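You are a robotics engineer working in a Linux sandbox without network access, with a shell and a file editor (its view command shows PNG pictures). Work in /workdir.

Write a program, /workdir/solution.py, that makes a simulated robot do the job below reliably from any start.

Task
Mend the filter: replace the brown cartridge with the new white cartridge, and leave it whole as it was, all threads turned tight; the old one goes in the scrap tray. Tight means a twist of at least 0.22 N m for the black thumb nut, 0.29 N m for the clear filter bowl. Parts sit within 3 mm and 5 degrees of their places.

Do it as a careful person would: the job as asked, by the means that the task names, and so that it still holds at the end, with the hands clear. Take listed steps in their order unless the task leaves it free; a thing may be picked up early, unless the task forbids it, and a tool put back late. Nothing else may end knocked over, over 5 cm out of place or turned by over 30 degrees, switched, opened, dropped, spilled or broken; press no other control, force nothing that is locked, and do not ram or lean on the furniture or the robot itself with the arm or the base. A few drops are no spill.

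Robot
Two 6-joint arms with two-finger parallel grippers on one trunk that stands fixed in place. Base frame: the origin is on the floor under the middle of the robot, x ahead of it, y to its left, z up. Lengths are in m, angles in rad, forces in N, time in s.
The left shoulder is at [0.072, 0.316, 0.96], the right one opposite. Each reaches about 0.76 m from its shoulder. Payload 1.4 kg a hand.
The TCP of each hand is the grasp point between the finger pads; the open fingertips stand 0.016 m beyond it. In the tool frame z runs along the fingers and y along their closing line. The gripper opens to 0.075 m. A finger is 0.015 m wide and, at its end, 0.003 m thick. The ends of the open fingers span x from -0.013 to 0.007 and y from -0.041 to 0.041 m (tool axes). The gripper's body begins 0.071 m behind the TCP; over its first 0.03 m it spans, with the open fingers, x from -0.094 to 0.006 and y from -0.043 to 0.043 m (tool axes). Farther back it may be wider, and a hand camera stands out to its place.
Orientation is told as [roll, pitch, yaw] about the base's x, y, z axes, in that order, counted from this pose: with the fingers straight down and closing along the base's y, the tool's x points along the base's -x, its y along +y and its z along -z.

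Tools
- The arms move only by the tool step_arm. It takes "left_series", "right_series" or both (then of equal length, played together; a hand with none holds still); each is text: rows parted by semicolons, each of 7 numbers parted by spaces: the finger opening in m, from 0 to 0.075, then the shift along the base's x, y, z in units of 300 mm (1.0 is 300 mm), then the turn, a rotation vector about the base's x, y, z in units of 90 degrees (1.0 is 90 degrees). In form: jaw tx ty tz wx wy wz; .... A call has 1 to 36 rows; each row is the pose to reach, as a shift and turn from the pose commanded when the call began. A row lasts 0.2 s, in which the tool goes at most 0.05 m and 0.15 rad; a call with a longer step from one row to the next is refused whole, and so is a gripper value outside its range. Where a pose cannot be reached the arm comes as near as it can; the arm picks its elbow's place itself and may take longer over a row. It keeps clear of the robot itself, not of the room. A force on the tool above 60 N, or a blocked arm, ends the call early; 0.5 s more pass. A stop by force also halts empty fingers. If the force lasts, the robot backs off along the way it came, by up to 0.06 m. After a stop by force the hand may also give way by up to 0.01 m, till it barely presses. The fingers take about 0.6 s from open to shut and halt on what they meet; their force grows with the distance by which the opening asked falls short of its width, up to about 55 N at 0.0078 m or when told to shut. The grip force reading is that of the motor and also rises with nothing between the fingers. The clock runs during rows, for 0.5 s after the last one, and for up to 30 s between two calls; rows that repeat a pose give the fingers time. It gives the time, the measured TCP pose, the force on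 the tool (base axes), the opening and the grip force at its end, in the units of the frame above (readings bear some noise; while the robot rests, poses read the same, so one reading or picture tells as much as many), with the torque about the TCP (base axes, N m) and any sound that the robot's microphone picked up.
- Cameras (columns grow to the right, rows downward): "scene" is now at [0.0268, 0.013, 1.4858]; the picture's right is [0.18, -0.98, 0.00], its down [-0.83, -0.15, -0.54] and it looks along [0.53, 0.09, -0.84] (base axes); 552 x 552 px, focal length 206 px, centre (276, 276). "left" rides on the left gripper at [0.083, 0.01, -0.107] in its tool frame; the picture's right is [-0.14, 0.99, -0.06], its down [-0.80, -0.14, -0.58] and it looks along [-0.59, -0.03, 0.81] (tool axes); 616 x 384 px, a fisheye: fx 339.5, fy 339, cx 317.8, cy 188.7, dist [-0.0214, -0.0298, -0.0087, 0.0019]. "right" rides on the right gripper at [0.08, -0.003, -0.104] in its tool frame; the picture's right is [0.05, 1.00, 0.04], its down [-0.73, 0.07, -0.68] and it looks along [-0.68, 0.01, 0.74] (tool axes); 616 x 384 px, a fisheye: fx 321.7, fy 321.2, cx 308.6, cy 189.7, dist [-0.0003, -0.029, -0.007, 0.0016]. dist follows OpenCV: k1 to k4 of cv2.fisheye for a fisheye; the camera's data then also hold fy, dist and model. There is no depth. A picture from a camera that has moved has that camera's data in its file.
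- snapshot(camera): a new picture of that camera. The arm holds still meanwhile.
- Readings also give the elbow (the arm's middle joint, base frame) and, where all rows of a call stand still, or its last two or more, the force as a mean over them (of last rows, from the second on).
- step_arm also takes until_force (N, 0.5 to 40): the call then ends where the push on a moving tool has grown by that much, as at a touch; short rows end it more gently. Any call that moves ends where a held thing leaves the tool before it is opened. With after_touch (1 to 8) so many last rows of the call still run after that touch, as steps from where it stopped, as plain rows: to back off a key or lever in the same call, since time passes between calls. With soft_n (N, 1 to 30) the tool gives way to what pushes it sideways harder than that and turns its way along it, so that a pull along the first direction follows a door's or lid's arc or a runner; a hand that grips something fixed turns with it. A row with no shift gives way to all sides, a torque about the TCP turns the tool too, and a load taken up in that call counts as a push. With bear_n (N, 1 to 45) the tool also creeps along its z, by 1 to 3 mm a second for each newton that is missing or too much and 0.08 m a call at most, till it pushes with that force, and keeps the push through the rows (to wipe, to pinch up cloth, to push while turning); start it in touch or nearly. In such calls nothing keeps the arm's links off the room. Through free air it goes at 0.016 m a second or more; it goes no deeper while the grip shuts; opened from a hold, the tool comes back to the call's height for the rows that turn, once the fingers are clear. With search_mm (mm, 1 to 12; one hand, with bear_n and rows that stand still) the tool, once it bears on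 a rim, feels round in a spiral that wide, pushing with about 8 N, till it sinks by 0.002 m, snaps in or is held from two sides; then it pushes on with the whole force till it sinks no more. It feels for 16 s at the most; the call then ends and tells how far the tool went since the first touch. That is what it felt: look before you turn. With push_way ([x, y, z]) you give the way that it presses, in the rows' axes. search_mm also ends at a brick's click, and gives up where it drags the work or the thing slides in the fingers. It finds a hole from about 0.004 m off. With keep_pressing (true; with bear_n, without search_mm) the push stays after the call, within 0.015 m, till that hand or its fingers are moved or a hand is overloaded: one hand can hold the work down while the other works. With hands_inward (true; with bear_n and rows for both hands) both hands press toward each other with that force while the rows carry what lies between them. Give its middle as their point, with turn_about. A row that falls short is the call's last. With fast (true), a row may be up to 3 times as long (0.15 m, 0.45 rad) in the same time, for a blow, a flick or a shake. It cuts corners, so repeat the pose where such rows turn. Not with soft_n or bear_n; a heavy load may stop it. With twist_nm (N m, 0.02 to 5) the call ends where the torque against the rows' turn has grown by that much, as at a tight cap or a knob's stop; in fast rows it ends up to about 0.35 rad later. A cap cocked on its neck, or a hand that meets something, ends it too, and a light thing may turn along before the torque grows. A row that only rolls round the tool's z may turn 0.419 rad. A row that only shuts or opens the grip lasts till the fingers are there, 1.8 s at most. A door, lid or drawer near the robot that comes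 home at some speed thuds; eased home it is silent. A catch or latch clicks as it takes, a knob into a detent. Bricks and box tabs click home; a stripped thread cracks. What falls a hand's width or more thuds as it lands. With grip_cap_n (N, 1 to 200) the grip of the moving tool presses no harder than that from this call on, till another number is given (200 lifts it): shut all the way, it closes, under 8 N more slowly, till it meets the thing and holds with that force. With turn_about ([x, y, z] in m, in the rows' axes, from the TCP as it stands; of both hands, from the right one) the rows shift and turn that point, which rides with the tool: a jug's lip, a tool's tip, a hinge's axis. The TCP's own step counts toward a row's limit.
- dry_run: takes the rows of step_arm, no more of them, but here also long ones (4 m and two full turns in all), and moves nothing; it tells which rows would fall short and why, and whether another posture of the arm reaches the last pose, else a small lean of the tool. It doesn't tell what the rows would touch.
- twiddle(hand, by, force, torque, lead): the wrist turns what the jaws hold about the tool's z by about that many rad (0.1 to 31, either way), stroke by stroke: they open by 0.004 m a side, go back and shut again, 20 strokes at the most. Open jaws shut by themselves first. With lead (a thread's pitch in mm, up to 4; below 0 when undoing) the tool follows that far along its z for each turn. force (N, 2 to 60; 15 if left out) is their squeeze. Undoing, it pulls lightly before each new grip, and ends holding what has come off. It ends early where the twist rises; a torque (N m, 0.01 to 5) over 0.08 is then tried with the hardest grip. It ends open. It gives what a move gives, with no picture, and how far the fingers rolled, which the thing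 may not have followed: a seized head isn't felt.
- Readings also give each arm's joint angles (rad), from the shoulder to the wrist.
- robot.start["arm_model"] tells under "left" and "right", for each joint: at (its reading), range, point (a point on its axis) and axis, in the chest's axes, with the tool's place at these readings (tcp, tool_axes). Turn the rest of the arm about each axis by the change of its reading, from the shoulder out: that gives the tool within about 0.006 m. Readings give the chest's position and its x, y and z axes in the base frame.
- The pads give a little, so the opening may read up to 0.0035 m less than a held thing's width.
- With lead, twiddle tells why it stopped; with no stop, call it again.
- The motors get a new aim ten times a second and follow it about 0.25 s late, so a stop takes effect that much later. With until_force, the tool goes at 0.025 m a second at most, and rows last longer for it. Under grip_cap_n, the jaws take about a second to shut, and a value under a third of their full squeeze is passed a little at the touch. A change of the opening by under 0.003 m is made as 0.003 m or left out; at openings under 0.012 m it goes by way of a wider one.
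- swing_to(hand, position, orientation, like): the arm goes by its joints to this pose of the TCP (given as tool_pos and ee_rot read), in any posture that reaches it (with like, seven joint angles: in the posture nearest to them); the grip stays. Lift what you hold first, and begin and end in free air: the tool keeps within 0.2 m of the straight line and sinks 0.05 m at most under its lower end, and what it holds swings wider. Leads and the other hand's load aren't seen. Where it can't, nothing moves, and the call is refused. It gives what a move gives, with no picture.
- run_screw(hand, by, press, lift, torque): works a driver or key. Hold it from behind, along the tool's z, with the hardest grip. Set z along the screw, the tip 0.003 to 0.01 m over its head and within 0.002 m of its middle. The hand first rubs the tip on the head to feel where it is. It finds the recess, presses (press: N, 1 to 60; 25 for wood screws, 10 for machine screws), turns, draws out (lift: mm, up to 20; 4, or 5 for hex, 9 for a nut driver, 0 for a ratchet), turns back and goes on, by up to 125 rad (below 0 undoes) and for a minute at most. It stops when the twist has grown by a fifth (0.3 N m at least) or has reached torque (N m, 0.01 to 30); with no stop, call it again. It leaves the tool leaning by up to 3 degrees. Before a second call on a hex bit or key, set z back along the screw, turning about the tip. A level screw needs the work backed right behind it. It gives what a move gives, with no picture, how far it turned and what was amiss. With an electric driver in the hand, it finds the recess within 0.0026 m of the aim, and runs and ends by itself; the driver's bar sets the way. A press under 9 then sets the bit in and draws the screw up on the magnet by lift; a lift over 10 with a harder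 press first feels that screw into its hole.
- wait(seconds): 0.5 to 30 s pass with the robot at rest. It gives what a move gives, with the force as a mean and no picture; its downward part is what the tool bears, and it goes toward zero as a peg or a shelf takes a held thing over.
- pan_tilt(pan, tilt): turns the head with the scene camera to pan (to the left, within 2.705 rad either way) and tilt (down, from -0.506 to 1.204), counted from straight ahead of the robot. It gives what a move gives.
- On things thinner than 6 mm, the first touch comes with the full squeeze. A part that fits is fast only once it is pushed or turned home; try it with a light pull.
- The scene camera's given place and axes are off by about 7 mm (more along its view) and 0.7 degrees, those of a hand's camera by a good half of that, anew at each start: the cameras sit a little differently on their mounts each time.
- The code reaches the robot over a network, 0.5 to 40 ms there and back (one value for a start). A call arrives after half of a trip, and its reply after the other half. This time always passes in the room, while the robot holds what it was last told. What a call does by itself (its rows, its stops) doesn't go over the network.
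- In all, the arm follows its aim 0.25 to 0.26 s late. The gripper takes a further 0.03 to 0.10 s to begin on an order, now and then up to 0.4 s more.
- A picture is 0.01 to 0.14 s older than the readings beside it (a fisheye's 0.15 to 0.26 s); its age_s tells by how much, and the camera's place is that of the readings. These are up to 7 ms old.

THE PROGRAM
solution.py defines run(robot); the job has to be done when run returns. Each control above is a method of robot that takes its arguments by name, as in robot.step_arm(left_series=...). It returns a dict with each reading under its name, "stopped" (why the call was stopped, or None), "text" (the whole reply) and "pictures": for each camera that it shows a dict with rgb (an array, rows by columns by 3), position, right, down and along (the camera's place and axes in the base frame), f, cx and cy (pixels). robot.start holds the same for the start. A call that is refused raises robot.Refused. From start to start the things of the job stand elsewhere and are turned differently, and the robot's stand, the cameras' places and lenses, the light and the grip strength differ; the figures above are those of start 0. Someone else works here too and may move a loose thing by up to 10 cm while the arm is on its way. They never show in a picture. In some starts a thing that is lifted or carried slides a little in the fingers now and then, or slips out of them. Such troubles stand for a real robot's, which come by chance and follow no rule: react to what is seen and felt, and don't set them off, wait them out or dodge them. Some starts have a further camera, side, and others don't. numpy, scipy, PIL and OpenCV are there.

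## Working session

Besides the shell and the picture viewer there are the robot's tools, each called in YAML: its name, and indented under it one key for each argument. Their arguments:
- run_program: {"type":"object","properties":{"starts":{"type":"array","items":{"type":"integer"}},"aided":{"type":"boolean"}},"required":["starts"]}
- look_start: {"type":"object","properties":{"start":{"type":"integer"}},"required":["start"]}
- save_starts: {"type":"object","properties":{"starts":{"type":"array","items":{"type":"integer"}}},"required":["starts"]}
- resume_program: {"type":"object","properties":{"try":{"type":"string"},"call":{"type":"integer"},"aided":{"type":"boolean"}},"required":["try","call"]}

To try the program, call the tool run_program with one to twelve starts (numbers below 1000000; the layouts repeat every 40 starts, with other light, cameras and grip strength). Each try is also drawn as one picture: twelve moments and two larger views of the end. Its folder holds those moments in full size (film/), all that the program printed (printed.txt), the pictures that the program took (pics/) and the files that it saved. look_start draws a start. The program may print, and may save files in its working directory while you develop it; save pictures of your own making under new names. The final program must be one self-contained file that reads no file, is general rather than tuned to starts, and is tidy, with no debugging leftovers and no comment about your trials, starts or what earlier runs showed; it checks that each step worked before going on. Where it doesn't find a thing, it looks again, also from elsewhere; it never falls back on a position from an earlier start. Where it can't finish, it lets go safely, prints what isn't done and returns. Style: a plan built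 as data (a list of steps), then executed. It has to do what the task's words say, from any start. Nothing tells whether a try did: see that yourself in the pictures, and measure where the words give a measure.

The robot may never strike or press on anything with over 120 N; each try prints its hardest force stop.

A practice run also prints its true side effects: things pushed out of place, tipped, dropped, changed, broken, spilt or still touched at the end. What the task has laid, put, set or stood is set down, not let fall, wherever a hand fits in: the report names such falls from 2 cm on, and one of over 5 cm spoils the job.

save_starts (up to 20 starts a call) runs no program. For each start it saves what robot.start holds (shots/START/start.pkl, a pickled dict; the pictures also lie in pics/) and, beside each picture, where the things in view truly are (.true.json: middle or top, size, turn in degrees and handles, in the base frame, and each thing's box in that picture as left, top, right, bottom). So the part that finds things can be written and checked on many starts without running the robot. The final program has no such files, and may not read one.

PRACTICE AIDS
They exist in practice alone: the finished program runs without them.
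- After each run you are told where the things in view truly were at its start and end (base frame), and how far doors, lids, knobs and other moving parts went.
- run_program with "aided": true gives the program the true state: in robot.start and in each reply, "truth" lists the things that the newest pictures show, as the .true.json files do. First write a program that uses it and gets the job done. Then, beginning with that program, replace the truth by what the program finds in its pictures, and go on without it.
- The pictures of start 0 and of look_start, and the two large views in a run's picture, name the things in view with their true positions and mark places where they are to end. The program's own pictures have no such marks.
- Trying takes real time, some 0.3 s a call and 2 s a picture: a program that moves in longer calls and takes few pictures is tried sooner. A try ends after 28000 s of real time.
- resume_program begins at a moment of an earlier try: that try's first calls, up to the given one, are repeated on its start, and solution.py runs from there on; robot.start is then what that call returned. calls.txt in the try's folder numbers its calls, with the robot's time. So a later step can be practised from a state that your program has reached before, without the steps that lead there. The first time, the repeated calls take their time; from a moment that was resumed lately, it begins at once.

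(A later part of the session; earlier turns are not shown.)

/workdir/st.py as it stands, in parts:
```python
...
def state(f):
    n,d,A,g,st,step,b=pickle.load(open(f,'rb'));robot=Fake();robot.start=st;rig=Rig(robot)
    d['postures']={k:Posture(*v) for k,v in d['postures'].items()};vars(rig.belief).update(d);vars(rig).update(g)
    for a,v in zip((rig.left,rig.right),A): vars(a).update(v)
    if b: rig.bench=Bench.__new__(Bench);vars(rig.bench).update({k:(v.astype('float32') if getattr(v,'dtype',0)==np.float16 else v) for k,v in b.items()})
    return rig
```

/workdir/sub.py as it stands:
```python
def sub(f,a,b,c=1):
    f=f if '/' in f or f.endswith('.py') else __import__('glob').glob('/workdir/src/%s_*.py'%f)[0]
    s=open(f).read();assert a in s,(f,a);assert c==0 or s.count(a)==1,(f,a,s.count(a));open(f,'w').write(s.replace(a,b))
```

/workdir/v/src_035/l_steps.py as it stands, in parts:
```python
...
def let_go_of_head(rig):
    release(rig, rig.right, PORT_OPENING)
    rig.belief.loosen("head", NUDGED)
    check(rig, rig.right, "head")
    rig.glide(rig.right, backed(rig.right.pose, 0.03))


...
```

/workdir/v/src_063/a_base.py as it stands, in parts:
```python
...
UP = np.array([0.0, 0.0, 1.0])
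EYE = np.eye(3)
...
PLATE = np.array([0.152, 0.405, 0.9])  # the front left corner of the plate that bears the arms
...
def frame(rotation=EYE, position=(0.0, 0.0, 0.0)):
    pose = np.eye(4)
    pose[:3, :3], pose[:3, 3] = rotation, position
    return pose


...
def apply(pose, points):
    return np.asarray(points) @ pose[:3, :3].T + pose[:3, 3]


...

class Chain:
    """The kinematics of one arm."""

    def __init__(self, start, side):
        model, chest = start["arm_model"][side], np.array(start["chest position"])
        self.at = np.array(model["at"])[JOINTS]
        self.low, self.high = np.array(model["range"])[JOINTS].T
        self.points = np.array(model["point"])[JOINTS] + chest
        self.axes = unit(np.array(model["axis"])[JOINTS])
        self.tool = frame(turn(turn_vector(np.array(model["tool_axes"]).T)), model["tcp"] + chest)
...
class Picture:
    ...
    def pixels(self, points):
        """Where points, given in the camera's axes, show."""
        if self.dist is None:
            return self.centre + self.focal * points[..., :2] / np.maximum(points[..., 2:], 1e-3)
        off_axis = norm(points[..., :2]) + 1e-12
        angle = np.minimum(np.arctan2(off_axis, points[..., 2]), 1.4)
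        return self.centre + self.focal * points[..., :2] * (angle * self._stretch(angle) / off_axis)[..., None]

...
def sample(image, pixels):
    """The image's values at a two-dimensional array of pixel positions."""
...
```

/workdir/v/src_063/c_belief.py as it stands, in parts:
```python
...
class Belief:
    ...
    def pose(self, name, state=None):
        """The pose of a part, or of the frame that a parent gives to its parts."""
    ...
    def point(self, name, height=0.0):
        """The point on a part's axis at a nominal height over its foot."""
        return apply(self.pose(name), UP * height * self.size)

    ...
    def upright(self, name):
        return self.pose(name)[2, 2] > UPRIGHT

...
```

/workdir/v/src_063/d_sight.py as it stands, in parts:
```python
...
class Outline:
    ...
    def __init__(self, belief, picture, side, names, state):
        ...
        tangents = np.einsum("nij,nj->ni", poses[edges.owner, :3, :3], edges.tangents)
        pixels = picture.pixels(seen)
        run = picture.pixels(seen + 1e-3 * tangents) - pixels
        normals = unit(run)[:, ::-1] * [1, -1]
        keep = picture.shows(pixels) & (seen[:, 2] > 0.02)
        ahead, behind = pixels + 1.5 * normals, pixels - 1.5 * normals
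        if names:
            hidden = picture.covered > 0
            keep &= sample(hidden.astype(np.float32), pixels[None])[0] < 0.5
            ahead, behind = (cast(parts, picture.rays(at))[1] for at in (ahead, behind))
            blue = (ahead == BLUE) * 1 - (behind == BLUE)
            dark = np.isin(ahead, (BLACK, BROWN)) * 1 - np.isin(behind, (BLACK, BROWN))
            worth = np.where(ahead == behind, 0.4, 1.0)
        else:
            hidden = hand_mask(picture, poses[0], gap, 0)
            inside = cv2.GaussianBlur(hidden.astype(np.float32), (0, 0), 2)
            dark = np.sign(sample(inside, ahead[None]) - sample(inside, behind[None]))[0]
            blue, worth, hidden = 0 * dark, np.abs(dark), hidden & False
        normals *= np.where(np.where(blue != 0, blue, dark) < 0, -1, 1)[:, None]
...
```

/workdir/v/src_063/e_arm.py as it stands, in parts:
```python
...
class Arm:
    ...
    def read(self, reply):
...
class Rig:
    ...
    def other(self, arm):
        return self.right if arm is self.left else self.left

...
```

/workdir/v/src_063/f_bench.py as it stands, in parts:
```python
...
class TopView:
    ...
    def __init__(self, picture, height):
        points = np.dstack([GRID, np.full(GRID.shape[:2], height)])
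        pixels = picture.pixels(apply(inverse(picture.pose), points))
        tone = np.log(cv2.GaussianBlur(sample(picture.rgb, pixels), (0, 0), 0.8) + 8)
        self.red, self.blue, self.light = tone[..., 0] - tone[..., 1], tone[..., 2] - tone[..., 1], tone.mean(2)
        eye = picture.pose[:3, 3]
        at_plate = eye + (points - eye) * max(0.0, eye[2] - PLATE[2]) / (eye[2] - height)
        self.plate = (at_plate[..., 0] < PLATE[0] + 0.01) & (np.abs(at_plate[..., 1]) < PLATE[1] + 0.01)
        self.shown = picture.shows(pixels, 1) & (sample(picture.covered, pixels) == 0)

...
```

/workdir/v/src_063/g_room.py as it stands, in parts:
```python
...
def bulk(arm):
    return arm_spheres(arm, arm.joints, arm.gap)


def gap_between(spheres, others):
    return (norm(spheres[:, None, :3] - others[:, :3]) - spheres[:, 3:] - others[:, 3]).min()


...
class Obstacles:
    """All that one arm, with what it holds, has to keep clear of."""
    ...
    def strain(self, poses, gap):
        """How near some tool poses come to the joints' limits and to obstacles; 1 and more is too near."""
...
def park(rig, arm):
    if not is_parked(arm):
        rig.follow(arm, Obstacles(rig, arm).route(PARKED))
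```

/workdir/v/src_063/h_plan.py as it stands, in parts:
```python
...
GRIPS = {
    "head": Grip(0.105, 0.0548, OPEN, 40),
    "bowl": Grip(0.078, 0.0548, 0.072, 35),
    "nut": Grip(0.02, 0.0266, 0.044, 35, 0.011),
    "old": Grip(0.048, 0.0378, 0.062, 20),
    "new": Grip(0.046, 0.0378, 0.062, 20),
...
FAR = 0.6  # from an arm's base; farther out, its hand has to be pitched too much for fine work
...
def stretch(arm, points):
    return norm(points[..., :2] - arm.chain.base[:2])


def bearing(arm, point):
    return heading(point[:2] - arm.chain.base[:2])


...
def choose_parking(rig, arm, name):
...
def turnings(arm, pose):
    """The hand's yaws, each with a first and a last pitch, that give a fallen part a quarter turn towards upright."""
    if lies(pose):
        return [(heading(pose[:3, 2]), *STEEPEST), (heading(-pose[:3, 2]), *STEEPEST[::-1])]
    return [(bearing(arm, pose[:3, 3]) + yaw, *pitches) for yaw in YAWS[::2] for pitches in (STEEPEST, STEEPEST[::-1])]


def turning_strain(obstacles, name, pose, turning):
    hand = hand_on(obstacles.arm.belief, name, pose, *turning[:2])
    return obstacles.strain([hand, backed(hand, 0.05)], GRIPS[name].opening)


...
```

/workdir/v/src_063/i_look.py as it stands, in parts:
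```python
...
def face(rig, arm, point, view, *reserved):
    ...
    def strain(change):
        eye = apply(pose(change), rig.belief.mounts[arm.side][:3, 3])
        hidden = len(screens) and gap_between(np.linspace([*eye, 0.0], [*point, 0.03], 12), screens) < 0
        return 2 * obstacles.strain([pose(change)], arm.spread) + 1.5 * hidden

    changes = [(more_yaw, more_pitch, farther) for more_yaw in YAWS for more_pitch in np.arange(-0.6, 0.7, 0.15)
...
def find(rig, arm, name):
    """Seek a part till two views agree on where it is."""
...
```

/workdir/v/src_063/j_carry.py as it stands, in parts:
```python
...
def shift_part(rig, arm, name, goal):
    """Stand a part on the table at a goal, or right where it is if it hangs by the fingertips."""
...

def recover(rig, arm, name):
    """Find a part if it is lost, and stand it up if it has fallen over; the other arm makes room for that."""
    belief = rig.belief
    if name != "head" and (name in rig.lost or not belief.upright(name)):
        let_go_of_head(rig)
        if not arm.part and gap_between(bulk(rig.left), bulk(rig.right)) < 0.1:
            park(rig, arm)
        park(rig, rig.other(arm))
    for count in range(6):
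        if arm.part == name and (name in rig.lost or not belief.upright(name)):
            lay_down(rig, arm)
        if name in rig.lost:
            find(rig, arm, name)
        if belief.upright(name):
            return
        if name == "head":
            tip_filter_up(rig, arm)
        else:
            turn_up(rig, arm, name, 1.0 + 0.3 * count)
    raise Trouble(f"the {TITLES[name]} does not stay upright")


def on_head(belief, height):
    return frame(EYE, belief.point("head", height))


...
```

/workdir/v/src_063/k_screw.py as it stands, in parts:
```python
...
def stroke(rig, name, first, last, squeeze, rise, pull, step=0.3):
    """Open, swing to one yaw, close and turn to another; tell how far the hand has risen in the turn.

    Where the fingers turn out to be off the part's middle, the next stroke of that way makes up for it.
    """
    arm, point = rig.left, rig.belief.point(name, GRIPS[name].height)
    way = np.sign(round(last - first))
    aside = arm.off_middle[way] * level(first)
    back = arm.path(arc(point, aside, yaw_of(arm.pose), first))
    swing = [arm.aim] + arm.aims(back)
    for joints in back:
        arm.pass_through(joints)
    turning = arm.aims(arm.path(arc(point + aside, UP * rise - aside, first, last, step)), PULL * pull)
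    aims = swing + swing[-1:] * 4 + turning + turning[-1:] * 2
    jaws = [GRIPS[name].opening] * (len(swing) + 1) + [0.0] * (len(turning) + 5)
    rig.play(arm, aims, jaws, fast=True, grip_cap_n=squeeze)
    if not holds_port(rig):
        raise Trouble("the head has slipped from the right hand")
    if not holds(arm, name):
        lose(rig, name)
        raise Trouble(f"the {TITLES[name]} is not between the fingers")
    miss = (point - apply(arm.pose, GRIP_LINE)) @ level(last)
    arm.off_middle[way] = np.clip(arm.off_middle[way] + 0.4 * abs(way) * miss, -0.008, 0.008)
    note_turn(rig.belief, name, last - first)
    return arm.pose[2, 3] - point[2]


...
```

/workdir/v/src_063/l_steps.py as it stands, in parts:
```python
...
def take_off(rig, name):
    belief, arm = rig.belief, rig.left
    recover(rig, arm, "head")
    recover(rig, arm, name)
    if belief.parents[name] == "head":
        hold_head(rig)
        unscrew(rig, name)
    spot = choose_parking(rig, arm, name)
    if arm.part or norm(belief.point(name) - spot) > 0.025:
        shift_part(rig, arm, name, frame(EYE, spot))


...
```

View /workdir/v/a.png

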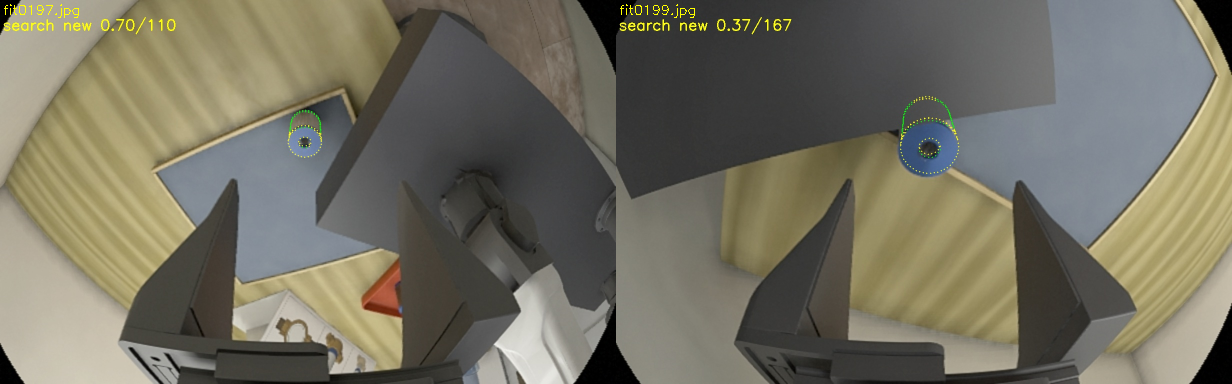

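```bash
cd /workdir && cat > e_.py <<'E'
from sub import sub
sub('a','''class Chain:
''','''def behind_plate(eye, points):
    """Which points the robot's plate hides from an eye."""
    share = max(0.0, eye[2] - PLATE[2]) / np.maximum(eye[2] - points[..., 2:], 1e-3)
    crossing = eye + (points - eye) * np.minimum(share, 1)
    return (crossing[..., 0] < PLATE[0] + 0.01) & (np.abs(crossing[..., 1]) < PLATE[1] + 0.01)


class Chain:
''')
sub('f','''        eye = picture.pose[:3, 3]
        at_plate = eye + (points - eye) * max(0.0, eye[2] - PLATE[2]) / (eye[2] - height)
        self.plate = (at_plate[..., 0] < PLATE[0] + 0.01) & (np.abs(at_plate[..., 1]) < PLATE[1] + 0.01)
''','''        self.plate = behind_plate(picture.pose[:3, 3], points)
''')
sub('d','''            keep &= sample(hidden.astype(np.float32), pixels[None])[0] < 0.5
''','''            keep &= sample(hidden.astype(np.float32), pixels[None])[0] < 0.5
            keep &= ~behind_plate(picture.pose[:3, 3], apply(picture.pose, seen))
''')
sub('i','''        return 2 * obstacles.strain([pose(change)], arm.spread) + 1.5 * hidden
''','''        return 2 * obstacles.strain([pose(change)], arm.spread) + 1.5 * (hidden or behind_plate(eye, point - UP * 0.03))
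''')
sub('k','''    aims = swing + swing[-1:] * 4 + turning + turning[-1:] * 2
    jaws = [GRIPS[name].opening] * (len(swing) + 1) + [0.0] * (len(turning) + 5)
''','''    aims = swing + swing[-1:] * 6 + turning + turning[-1:] * 2
    jaws = [GRIPS[name].opening * (row <= len(swing)) for row in range(len(aims))]
''')
sub('j','''def recover(rig, arm, name):
    """Find a part if it is lost, and stand it up if it has fallen over; the other arm makes room for that."""
    belief = rig.belief
    if name != "head" and (name in rig.lost or not belief.upright(name)):
        let_go_of_head(rig)
        if not arm.part and gap_between(bulk(rig.left), bulk(rig.right)) < 0.1:
            park(rig, arm)
        park(rig, rig.other(arm))
''','''def make_room(rig, arm):
    """Get the other arm out of an arm's way."""
    let_go_of_head(rig)
    if not arm.part and gap_between(bulk(rig.left), bulk(rig.right)) < 0.1:
        park(rig, arm)
    park(rig, rig.other(arm))


def recover(rig, arm, name):
    """Find a part if it is lost, and stand it up if it has fallen over."""
    belief = rig.belief
    if name != "head" and (name in rig.lost or not belief.upright(name)):
        make_room(rig, arm)
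''')
sub('j','''def on_head(belief, height):''','''def retrieve(rig, name):
    """The same for the left hand's parts, which the right hand passes back if they have strayed too far."""
    belief, left, right = rig.belief, rig.left, rig.right

    def astray():
        far = stretch(left, belief.point(name)) > max(FAR - 0.04, stretch(right, belief.point(name)))
        return right.part == name or (far and belief.parents[name] == "table")

    if name in rig.lost and name not in (left.part, right.part):
        make_room(rig, left)
        find(rig, left, name)
    if astray():
        make_room(rig, right)
        recover(rig, right, name)
        if astray():
            shift_part(rig, right, name, frame(EYE, choose_parking(rig, right, name)))
        park(rig, right)
    recover(rig, left, name)


def on_head(belief, height):''')
s=open('src/l_steps.py').read();assert s.count('    recover(rig, arm, name)\n')==2
open('src/l_steps.py','w').write(s.replace('    recover(rig, arm, name)\n','    retrieve(rig, name)\n'))
E
python e_.py; cat > t48.py <<'E'
from st import *
r=state('runs/063_start151/x143.pkl');R=r.right;B=r.belief;R.shunned=[];pose=B.pose('nut');O=Obstacles(r,R,['nut',r.left])
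print(pose[:3,2:].T.round(2),stretch(R,pose[:3,3]).round(2),bearing(R,pose[:3,3]).round(2))
for yaw,_,_ in turnings(R,pose): print(round(yaw,2),[round(float(turning_strain(O,'nut',pose,(yaw,p))),1) for p in (-.58,0,.4,.8,1.)])
E
OMP_NUM_THREADS=1 python t48.py; python res.py runs/063_start157/s8.pkl; echo "LAST=9" > e5.py; python build.py devlib.py trace.py e5.py blob.py
```

```text
[[ 0.85 -0.5  -0.13]
 [ 0.68 -0.12  0.77]] 0.64 0.29
-0.53 [inf, inf, inf, inf, 1.9]
2.61 [inf, inf, inf, inf, inf]
call 192
```

resume_program:
  try: "063_start157"
  call: 192
  aided: true

```text
start 157: the program ran to its end; ended at 621 s after 66 calls; force stops 0; side effects: none; picture: runs/064_start157/film.png
truly, at the start (base frame, m): brass filter head middle [0.483, 0.077, 0.787], turned -144.0 degrees; black thumb nut middle [0.483, 0.077, 0.839], turned 75.0 degrees; clear filter bowl middle [0.483, 0.077, 0.812], turned -144.0 degrees; brown cartridge middle [0.483, 0.077, 0.803], turned -144.0 degrees; scrap tray top [0.325, -0.161, 0.736], turned -91.0 degrees; scrap tray middle [0.325, -0.161, 0.745], turned -91.0 degrees; filter leaflet middle [0.623, -0.238, 0.865], turned -123.0 degrees; filter parts tray middle [0.247, -0.451, 0.739], turned -133.0 degrees
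truly, at the end (base frame, m): brass filter head middle [0.426, 0.044, 0.787], turned -60.0 degrees; white cartridge middle [0.426, 0.044, 0.803], turned -31.0 degrees; black thumb nut middle [0.487, 0.123, 0.739], turned -89.0 degrees; clear filter bowl middle [0.514, 0.216, 0.78], turned 18.0 degrees; brown cartridge middle [0.329, -0.164, 0.764], turned -55.0 degrees; scrap tray top [0.325, -0.161, 0.736], turned -91.0 degrees; scrap tray middle [0.325, -0.161, 0.745], turned -91.0 degrees; filter leaflet middle [0.623, -0.238, 0.865], turned -123.0 degrees
```

```bash
cd /workdir && ls src v && wc -l src/*.py && grep -n "\-0.5, -0.25" src/*.py
```

```text
src:
a_base.py
b_model.py
c_belief.py
d_sight.py
e_arm.py
f_bench.py
g_room.py
h_plan.py
i_look.py
j_carry.py
k_screw.py
l_steps.py
m_run.py
z_run.py

v:
a.png
b.png
c.png
dry.pkl
final_049.py
src_024
src_025
src_027
src_028
src_030
src_031
src_034
src_035
src_040
src_041
src_042
src_043
src_046
src_047
src_048
src_063
t1.txt
t2.txt
   218 src/a_base.py
   155 src/b_model.py
   184 src/c_belief.py
   147 src/d_sight.py
   206 src/e_arm.py
   200 src/f_bench.py
   169 src/g_room.py
   275 src/h_plan.py
   255 src/i_look.py
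   288 src/j_carry.py
   199 src/k_screw.py
   232 src/l_steps.py
    48 src/m_run.py
     7 src/z_run.py
  2583 total
src/j_carry.py:211:    ways += [(yaw, pitch, pitch) for yaw, _, _ in ways for pitch in (-0.5, -0.25, 0.0, 0.4)]
```

```bash
cd /workdir && cat src/j_carry.py
```

```text
# --------------------------------------------------------------------------
# Picking up and setting down
# --------------------------------------------------------------------------

FILTER_WEIGHT = 7.0


def holds(arm, name):
    width = grip_for(arm.belief, name).width * arm.belief.size
    return abs(arm.gap - width) < 0.004 and arm.jaw < arm.gap - 0.0005


def holds_port(rig):
    return rig.right.jaw == 0 and not rig.right.part and 0.02 < rig.right.gap / rig.belief.size < 0.028


def close_on(rig, arm, name):
    belief = rig.belief
    if name == "head" and not belief.has_home:
        belief.mark_home()
    rig.set_jaw(arm, 0.0, GRIPS[name].force)
    if not holds(arm, name):
        rig.lost.add(name)
        raise Trouble(f"the {TITLES[name]} is not between the fingers")
    belief.hang(name, arm.side)
    belief.loosen(name, GRIPPED)
    arm.burden = PULL * FILTER_WEIGHT * (name == "head")


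def note_standing(belief, name, floor):
    belief.hang(name, "table")
    belief.reset(name, [floor, 0, 0], [0.002 * (name != "head"), 0, 0], [2, 3, 4])
    belief.loosen(name, NUDGED)


def check_grip(rig, arm, name, *others):
    """See how a part sits in the fingers by now, and make up for how far it has sunk."""
    belief, before = rig.belief, rig.belief.point(name)
    if not holds(arm, name):
        raise Trouble(f"the {TITLES[name]} has slipped out")
    belief.loosen(name, SLID / 10)
    check(rig, arm, name, *others)
    foot = belief.point(name)
    sunk, floor = before[2] - foot[2], rig.bench.floor(foot)
    if sunk > 0.018 and foot[2] < belief.table + floor + 0.005:
        note_standing(belief, name, floor)
        raise Trouble(f"the {TITLES[name]} has slid down through the fingers")
    if sunk > 0.006:
        rig.reach(arm, shifted(arm.pose, UP * sunk), stride=0.012)


def straddle(rig, arm, name, yaw, pitch=0.0):
    """Bring the open fingers around a part."""
    belief = rig.belief
    whole = "head" if belief.parents[name] == "head" else name
    look = check if belief.upright(name) else missing  # a fallen part may show only its end

    def seen_grip():
        look(rig, arm, whole)
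        hand = hand_on(belief, name, belief.pose(name), yaw, pitch)
        if norm(offset(planned, hand)[:3]) > 0.015:
            rig.lost.add(whole)
            raise Trouble(f"the {TITLES[whole]} has moved")
        return hand

    planned = hand_on(belief, name, belief.pose(name), yaw, pitch)
    arm.jaw = max(arm.jaw, GRIPS[name].opening)
    travel(rig, arm, backed(planned, 0.05))
    hand, arm.jaw = seen_grip(), GRIPS[name].opening
    if norm(offset(planned, hand)[:3]) > 0.004:
        rig.reach(arm, backed(hand, 0.045))
        hand = seen_grip()
    rig.reach(arm, hand, 0.002, 0.015)
    hand = seen_grip()
    if norm(offset(arm.pose, hand)[:3]) > 0.002:
        rig.reach(arm, hand, 0.0015)


def lift(rig, arm, name):
    belief, foot = rig.belief, rig.belief.point(name)
    pose, height = arm.pose, lift_needed(rig, name, foot)
    if over_head(belief, name, foot):
        pose = carrying(arm, name, frame(EYE, [*belief.point("head")[:2], foot[2]]), yaw_of(pose))
    if height > 0.003:
        rig.reach(arm, shifted(pose, UP * height), 0.0025, 0.012)


def take(rig, arm, name, goal):
    """Have a part in the hand and free of what it sat on, in a grip that will do at the goal."""
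    if arm.part != name:
        straddle(rig, arm, name, *choose_grip(rig, arm, name, goal))
        close_on(rig, arm, name)
    lift(rig, arm, name)
    check_grip(rig, arm, name)


def bring_over(rig, arm, name, goal, spare=0.0):
    """Carry a part to where it can be lowered to its goal, and tell the hand's yaw."""
    yaw, height = choose_yaw(rig, arm, name, goal), lift_needed(rig, name, goal[:3, 3]) + spare
    travel(rig, arm, carrying(arm, name, shifted(goal, UP * height), yaw))
    return yaw


def lower(rig, arm, name, goal, yaw):
    """Lower a part towards its goal till something bears it, and tell how far over the goal that is."""
    while arm.burden.any():
        arm.burden = np.maximum(arm.burden - 3 * PULL, 0)
        rig.glide(arm, carrying(arm, name, goal, yaw), 0.004)
    for depth in (0.005, 0.01, 0.015, 0.02, 0.025):
        rig.glide(arm, carrying(arm, name, shifted(goal, -UP * depth), yaw), 0.006, rest=2)
        height = rig.belief.point(name)[2] - goal[2, 3]
        if height + depth > 0.003:
            return height
    raise Trouble(f"nothing bears the {TITLES[name]}")


def release(rig, arm, opening):
    """Open the fingers and draw them back from whatever is between them."""
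    arm.burden = NO_LOAD
    rig.relax(arm)
    spheres = placed_spheres(inverse(arm.pose), np.vstack([part_spheres(rig.belief, name) for name in SHAPES]))
    depths = [0.7 * radius - z for x, y, z, radius in spheres if abs(x + 0.02) < 0.04 and abs(y) < 0.03 and z > -0.06]
    clear = backed(arm.pose, 0.03 + max([0.02, *depths]))
    rig.set_jaw(arm, opening)
    rig.glide(arm, clear, 0.015, rest=3)


def set_down(rig, arm, name, goal, yaw):
    """Stand a part that hovers over its goal on it."""
    belief = rig.belief
    check_grip(rig, arm, name)
    rig.reach(arm, carrying(arm, name, shifted(goal, UP * 0.008), yaw), stride=0.015)
    if lower(rig, arm, name, goal, yaw) > 0.007:
        belief.loosen(name, 2 * SLID)
        check(rig, arm, name)
    if belief.point(name)[2] - goal[2, 3] > 0.007:
        rig.bench.bar(goal[:3, 3])
        raise Trouble(f"something lies where the {TITLES[name]} is to stand")
    note_standing(belief, name, goal[2, 3] - belief.table)
    release(rig, arm, GRIPS[name].opening)
    check(rig, arm, name)


def slide(arm):
    """How far the held part is from where the fingers were to take it."""
    return norm(arm.belief.point(arm.part, grip_for(arm.belief, arm.part).height) - apply(arm.pose, GRIP_LINE))


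def shift_part(rig, arm, name, goal):
    """Stand a part on the table at a goal, or right where it is if it hangs by the fingertips."""
    take(rig, arm, name, goal)
    belief, foot = rig.belief, rig.belief.point(name)
    if slide(arm) > 0.018 and rig.bench.bare(foot) > 0.03 and not over_head(belief, name, foot):
        goal = frame(turn(UP * heading(belief.pose(name)[:3, 0])), foot)
    goal = shifted(goal, UP * (belief.table - goal[2, 3]))
    set_down(rig, arm, name, goal, bring_over(rig, arm, name, goal))


def take_for_fitting(rig, arm, name, goal):
    """Take a part that is to go on the head; if it sits ill in the hand, set it down and take it anew."""
    take(rig, arm, name, goal)
    if slide(arm) > 0.2 * GRIPS[name].width or not fit_for_work(name, rig.belief.get(name)[4]):
        shift_part(rig, arm, name, frame(EYE, choose_parking(rig, arm, name)))
        take(rig, arm, name, goal)


def lose(rig, name):
    """Note that a part has left the hand, and is to be sought under it."""
    belief = rig.belief
    belief.put(name, "table", [*belief.middle(name)[:2], 0, 0, 0, heading(belief.pose(name)[:3, 0])], ROUGHLY)
    rig.lost.add(name)


def lay_down(rig, arm, tip=0.0):
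    """Lay what a hand holds on the bare table by feel, pitched by an angle about the fingers' closing line."""
    belief, name = rig.belief, arm.part
    lift(rig, arm, name)
    rotation = turn(-tip * arm.pose[:3, 1]) @ belief.pose(name)[:3, :3]
    if name == "head":
        bed = resting(belief, name, rotation, rig.station[:3, 3])
    else:
        bed = choose_bed(rig, arm, name, rotation)
    travel(rig, arm, carrying(arm, name, shifted(bed, UP * 0.025)))
    lower(rig, arm, name, bed, None)
    lose(rig, name)
    release(rig, arm, GRIPS[name].opening)


def tip_filter_up(rig, arm):
    """Raise a toppled filter's bowl about the head's rim; the heavy filter swivels in a light grip."""
    belief, head = rig.belief, rig.belief.pose("head")
    obstacles = Obstacles(rig, arm, ["head", *belief.borne_by("head")])
    ways = [(heading(end * head[:3, 2]), pitch) for end in (1, -1) for pitch in 0.2 * np.arange(-3, 5)]
    straddle(rig, arm, "head", *easiest(ways, lambda way: turning_strain(obstacles, "head", head, way),
                                        "standing the filter up", lambda way: abs(way[1])))
    along, foot = belief.pose("head")[:3, 2:].T
    axis = unit(np.cross(along, UP))
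    lever = apply(arm.pose, GRIP_LINE) - foot - SHAPES["head"][0].radius * np.cross(along, axis)
    poses = [shifted(arm.pose, turn(axis * angle) @ lever - lever) for angle in np.linspace(0, np.arccos(along[2]), 25)]
    rig.set_jaw(arm, 0.0, 6)
    belief.put("head", "table", [*poses[-1][:2, 3], 0, 0, 0, belief.get("head")[5]], ROUGHLY)
    rig.lost.add("head")
    rig.follow(arm, arm.path(poses), rest=3)
    release(rig, arm, OPEN)


def turn_up(rig, arm, name, reluctance):
    """Give a fallen part a quarter turn towards upright, or else, reluctantly, bring it to where that can be done."""
    pose, obstacles = rig.belief.pose(name), Obstacles(rig, arm, [name])
    ways = turnings(arm, pose)
    ways += [(yaw, pitch, pitch) for yaw, _, _ in ways for pitch in (-0.5, -0.25, 0.0, 0.4)]
    yaw, first, last = easiest(ways, lambda way: turning_strain(obstacles, name, pose, way),
                               f"standing the {TITLES[name]} up", lambda way: reluctance * (way[1] == way[2]))
    straddle(rig, arm, name, yaw, first)
    close_on(rig, arm, name)
    lay_down(rig, arm, last - first)


def let_go_of_head(rig):
    if holds_port(rig):
        release(rig, rig.right, PORT_OPENING)
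        rig.belief.loosen("head", NUDGED)
        check(rig, rig.right, "head")
        rig.glide(rig.right, backed(rig.right.pose, 0.03))


def make_room(rig, arm):
    """Get the other arm out of an arm's way."""
    let_go_of_head(rig)
    if not arm.part and gap_between(bulk(rig.left), bulk(rig.right)) < 0.1:
        park(rig, arm)
    park(rig, rig.other(arm))


def recover(rig, arm, name):
    """Find a part if it is lost, and stand it up if it has fallen over."""
    belief = rig.belief
    if name != "head" and (name in rig.lost or not belief.upright(name)):
        make_room(rig, arm)
    for count in range(6):
        if arm.part == name and (name in rig.lost or not belief.upright(name)):
            lay_down(rig, arm)
        if name in rig.lost:
            find(rig, arm, name)
        if belief.upright(name):
            return
        if name == "head":
            tip_filter_up(rig, arm)
        else:
            turn_up(rig, arm, name, 1.0 + 0.3 * count)
    raise Trouble(f"the {TITLES[name]} does not stay upright")


def retrieve(rig, name):
    """The same for the left hand's parts, which the right hand passes back if they have strayed too far."""
    belief, left, right = rig.belief, rig.left, rig.right

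    def astray():
        far = stretch(left, belief.point(name)) > max(FAR - 0.04, stretch(right, belief.point(name)))
        return right.part == name or (far and belief.parents[name] == "table")

    if name in rig.lost and name not in (left.part, right.part):
        make_room(rig, left)
        find(rig, left, name)
    if astray():
        make_room(rig, right)
        recover(rig, right, name)
        if astray():
            shift_part(rig, right, name, frame(EYE, choose_parking(rig, right, name)))
        park(rig, right)
    recover(rig, left, name)


def on_head(belief, height):
    return frame(EYE, belief.point("head", height))


def centre_over_head(rig, arm, name, height, yaw, within):
    """Hold a part at a height on the head's axis, as both hands' cameras see it."""
    belief = rig.belief
    for slack in (0.0003, 0.0006, 0.0009, 0.0011, 0.0013):
        rig.reach(arm, carrying(arm, name, on_head(belief, height), yaw), within, 0.012)
        check_from_both_sides(rig, arm, name, "head")
        if norm((belief.point(name) - belief.point("head"))[:2]) < within + slack:
            return
    raise Trouble(f"the {TITLES[name]} does not come over the middle of the head")
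```

```bash
cd /workdir && cat > e_.py <<'EOF'
from sub import sub
sub('j', "for pitch in (-0.5, -0.25, 0.0, 0.4)]", "for pitch in (-0.5, -0.25, 0.0, 0.4, 0.8, 1.0)]")
EOF
python e_.py && python res.py runs/063_start151/x143.pkl && echo LAST=6 > e5.py && python build.py devlib.py trace.py e5.py blob.py && ls runs/063_start151 | head -50; cat src/l_steps.py | tail -40; cat src/m_run.py
```

```text
call 143
calls.txt
film
film.png
fit0007.jpg
fit0009.jpg
fit0011.jpg
fit0013.jpg
fit0017.jpg
fit0019.jpg
fit0022.jpg
fit0025.jpg
fit0034.jpg
fit0036.jpg
fit0038.jpg
fit0040.jpg
fit0043.jpg
fit0045.jpg
fit0047.jpg
fit0049.jpg
fit0051.jpg
fit0056.jpg
fit0058.jpg
fit0060.jpg
fit0064.jpg
fit0069.jpg
fit0074.jpg
fit0082.jpg
fit0085.jpg
fit0092.jpg
fit0094.jpg
fit0096.jpg
fit0098.jpg
fit0103.jpg
fit0108.jpg
fit0113.jpg
fit0118.jpg
fit0123.jpg
fit0132.jpg
fit0137.jpg
fit0139.jpg
fit0141.jpg
fit0143.jpg
log.pkl
out.txt
pics
printed.txt
s0.pkl
s1.pkl
s2.pkl
s3.pkl
    recover(rig, arm, "head")
    retrieve(rig, name)
    hold_head(rig)
    if belief.parents[name] == "head":
        straddle(rig, arm, name, free_sweep(rig)[1])
    else:
        start_thread(rig, name)
    if thread_height(belief, name) > LAST_TURNS:
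        run_down(rig, name)
    if not looks_seated(rig, name):
        unscrew(rig, name)
        raise Trouble(f"the {TITLES[name]} has not run down its thread")
    tighten(rig, name)
    release(rig, arm, GRIPS[name].opening)
    if not looks_seated(rig, name):
        raise Trouble(f"the {TITLES[name]} stands off its seat")


Step = namedtuple("Step", "title action arguments", defaults=((),))

HANDS_AWAY = Step("take the hands away", clear_hands)
PLAN = [
    Step("look over the table", survey),
    Step("take a closer look at the filter and the scrap tray", look_closer),
    Step("stand the filter where both hands reach it", bring_filter),
    Step("hold the filter's head", hold_head),
    Step("unscrew the bowl and set it aside", take_off, ("bowl",)),
    Step("unscrew the thumb nut and set it aside", take_off, ("nut",)),
    Step("let go of the head", clear_hands),
    Step("put the brown cartridge in the scrap tray", scrap_cartridge),
    Step("put the white cartridge on the rod", fit_cartridge),
    Step("hold the head again", hold_head),
    Step("screw the thumb nut on tight", screw_on, ("nut",)),
    Step("screw the bowl on tight", screw_on, ("bowl",)),
    Step("let go of the mended filter", clear_hands),
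    Step("stand the filter back in its place", return_filter),
    HANDS_AWAY,
]


# --------------------------------------------------------------------------
# Carrying out the plan
# --------------------------------------------------------------------------

TRIES = 6


def take_stock(rig):
    """After a trouble: see what the hands still hold, and get them clear of the work."""
    rig.call("wait", seconds=1.0)
    rig.left.off_middle.clear()
    name = rig.left.part
    if name in THREADS and holds(rig.left, name) and may_have_caught(rig.belief, name):
        comes_off(rig, name)
    for arm in (rig.left, rig.right):
        name = arm.part
        if name and holds(arm, name):
            lift(rig, arm, name)
            rig.belief.loosen(name, 2 * SLID)
            rig.lost = rig.lost - {name} | set(missing(rig, arm, name))
        elif name:
            lose(rig, name)
            release(rig, arm, GRIPS[name].opening)
        elif not is_parked(arm) and not (arm is rig.right and holds_port(rig)):
            release(rig, arm, max(arm.gap + 0.012, PORT_OPENING))


def attempt(rig, step):
    """Every step picks up from wherever a trouble has left it."""
    rig.left.shunned, rig.right.shunned = [], []
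    for count in range(TRIES):
        try:
            if count:
                take_stock(rig)
            step.action(rig, *step.arguments)
            return True
        except (Trouble, ValueError, IndexError, cv2.error) as trouble:
            print(f"Trying to {step.title}: {trouble}")
            for arm in (rig.left, rig.right):
                arm.shunned.append(arm.joints)
    return False


def give_up(rig, undone):
    attempt(rig, HANDS_AWAY)
    print("Not done:", "; ".join(step.title for step in undone if step is not HANDS_AWAY) or HANDS_AWAY.title)
```

resume_program:
  try: "063_start151"
  call: 143
  aided: true

```text
start 151: the program ran to its end; ended at 517 s after 66 calls; force stops 0; side effects: none; picture: runs/065_start151/film.png
truly, at the start (base frame, m): brass filter head middle [0.192, 0.509, 0.796], turned -95.0 degrees; white cartridge middle [0.504, -0.072, 0.778], turned 80.0 degrees; black thumb nut middle [0.192, 0.509, 0.848], turned 168.0 degrees; clear filter bowl middle [0.192, 0.509, 0.821], turned 28.0 degrees; brown cartridge middle [0.192, 0.509, 0.812], turned -95.0 degrees; scrap tray top [0.29, 0.254, 0.745], turned 72.0 degrees; scrap tray middle [0.29, 0.254, 0.754], turned 72.0 degrees; filter leaflet middle [0.561, 0.412, 0.879], turned -78.0 degrees; filter parts tray middle [0.528, -0.02, 0.749], turned -75.0 degrees
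truly, at the end (base frame, m):
```

```bash
cd /workdir && cat runs/065_start151/printed.txt | cut -c1-200 | tail -30; echo ----; cut -c1-200 runs/065_start151/out.txt | tail -60
```

```text
----
#143 t384 STEP 5 unscrew the thumb nut and set it aside real 0 cpu 1 size 0.954 table 0.7439
#143 t384   let_go_of_head -> None
#144 t390   let_go_of_head -> None
#146 t395   look r nut 0.46/57 0.48/56  [0.9 0.0 0.2] || nut [0.695, -0.109, 0.764] y-165 t90
#149 t399   look r nut 0.33/97 0.41/98 FAIL [0.0 0.0 0.0] || nut [0.695, -0.109, 0.764] y-165 t90
#154 t406   TEXT stopped in row 1 (right hand): the held thing left the tool; the commanded pose is now the measured one ['stopped in row 1 (right hand): the held thing left the tool; the commanded po
#156 t408 TROUBLE Trouble('stopped in row 1 (right hand): the held thing left the tool; the commanded pose is now the measured one') send<play<set_jaw<close_on<turn_up<<lambda><recover<retrieve<take_o
Trying to unscrew the thumb nut and set it aside: stopped in row 1 (right hand): the held thing left the tool; the commanded pose is now the measured one
#160 t413   take_stock -> None
#160 t413   let_go_of_head -> None
#160 t413   let_go_of_head -> None
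#162 t414   look r nut 0.21/60 0.30/60 FAIL [0.0 0.0 0.0] || nut [0.683, -0.107, 0.764] y147 t90
#165 t418   look r nut 0.27/98 0.28/104 FAIL [0.0 0.0 0.0] || nut [0.683, -0.107, 0.763] y147 t90
#172 t428 TROUBLE Trouble('the thumb nut is not between the fingers') close_on<turn_up<<lambda><recover<retrieve<take_off || head [0.301, -0.007, 0.796] y-68 t0 | nut [0.68, -0.106, 0.763] y149 t90 | 
Trying to unscrew the thumb nut and set it aside: the thumb nut is not between the fingers
#176 t433   take_stock -> None
#176 t433   let_go_of_head -> None
#179 t443   search l nut True 42 first 0.35/34 top 0.68/35 0.53/39 0.37/36 0.37/34 table [ 0.674 -0.111  0.021  1.317 -0.828  0.   ] || nut [0.68, -0.106, 0.764] y148 t90
#181 t448   search l nut True 42 first 0.40/43 top 0.75/35 0.51/43 0.41/53 0.40/43 table [ 0.672 -0.109  0.022  1.364 -0.804  0.   ] || nut [0.68, -0.106, 0.764] y148 t90
#181 t448   let_go_of_head -> None
#182 t457   let_go_of_head -> None
#184 t462   look r nut 0.81/60  [ 0.3 -5.9 1.6] || nut [0.68, -0.106, 0.764] y148 t90
#187 t465   look r nut 0.79/61  [-1.3 -0.7 0.3] || nut [0.68, -0.106, 0.764] y148 t90
#190 t468   look r nut 0.44/79 0.74/74  [-9.5 -0.6 6.6] || nut [0.68, -0.106, 0.764] y148 t90
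#197 t479 TROUBLE Trouble('the thumb nut is not between the fingers') close_on<turn_up<<lambda><recover<retrieve<take_off || head [0.301, -0.007, 0.796] y-68 t0 | nut [0.681, -0.105, 0.764] y148 t90 |
Trying to unscrew the thumb nut and set it aside: the thumb nut is not between the fingers
#201 t484   take_stock -> None
#201 t484   let_go_of_head -> None
#204 t492   search l nut True 56 first 0.53/31 top 0.83/29 0.81/29 0.57/28 0.53/31 table [ 0.773 -0.116 -0.     0.     0.     0.   ] || nut [0.681, -0.105, 0.764] y148 t90
#206 t500   search l nut True 56 first 0.45/34 top 0.74/33 0.48/36 0.45/34 0.42/44 table [ 0.78  -0.114  0.013  3.142  0.     0.   ] || nut [0.681, -0.105, 0.764] y148 t90
#206 t500   let_go_of_head -> None
#207 t512   let_go_of_head -> None
#207 t512 TROUBLE Trouble('there is no room for standing the thumb nut up') easiest<turn_up<<lambda><recover<retrieve<take_off || head [0.301, -0.007, 0.796] y-68 t0 | nut [0.681, -0.105, 0.764] y148 
Trying to unscrew the thumb nut and set it aside: there is no room for standing the thumb nut up
#208 t515   take_stock -> None
#208 t515   let_go_of_head -> None
#208 t515   let_go_of_head -> None
#208 t515 TROUBLE Trouble('there is no room for standing the thumb nut up') easiest<turn_up<<lambda><recover<retrieve<take_off || head [0.301, -0.007, 0.796] y-68 t0 | nut [0.681, -0.105, 0.764] y148 
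Trying to unscrew the thumb nut and set it aside: there is no room for standing the thumb nut up
#209 t517   take_stock -> None
#209 t517   let_go_of_head -> None
#209 t517   let_go_of_head -> None
#209 t517 TROUBLE Trouble('there is no room for standing the thumb nut up') easiest<turn_up<<lambda><recover<retrieve<take_off || head [0.301, -0.007, 0.796] y-68 t0 | nut [0.681, -0.105, 0.764] y148 
Trying to unscrew the thumb nut and set it aside: there is no room for standing the thumb nut up
#209 t517 GAVE UP
#209 t517   let_go_of_head -> None
Not done: unscrew the thumb nut and set it aside; let go of the head; put the brown cartridge in the scrap tray; put the white cartridge on the rod; hold the head again; screw the thumb nut on tight; 
real time 189.47879219055176 cpu 25.03814172
```

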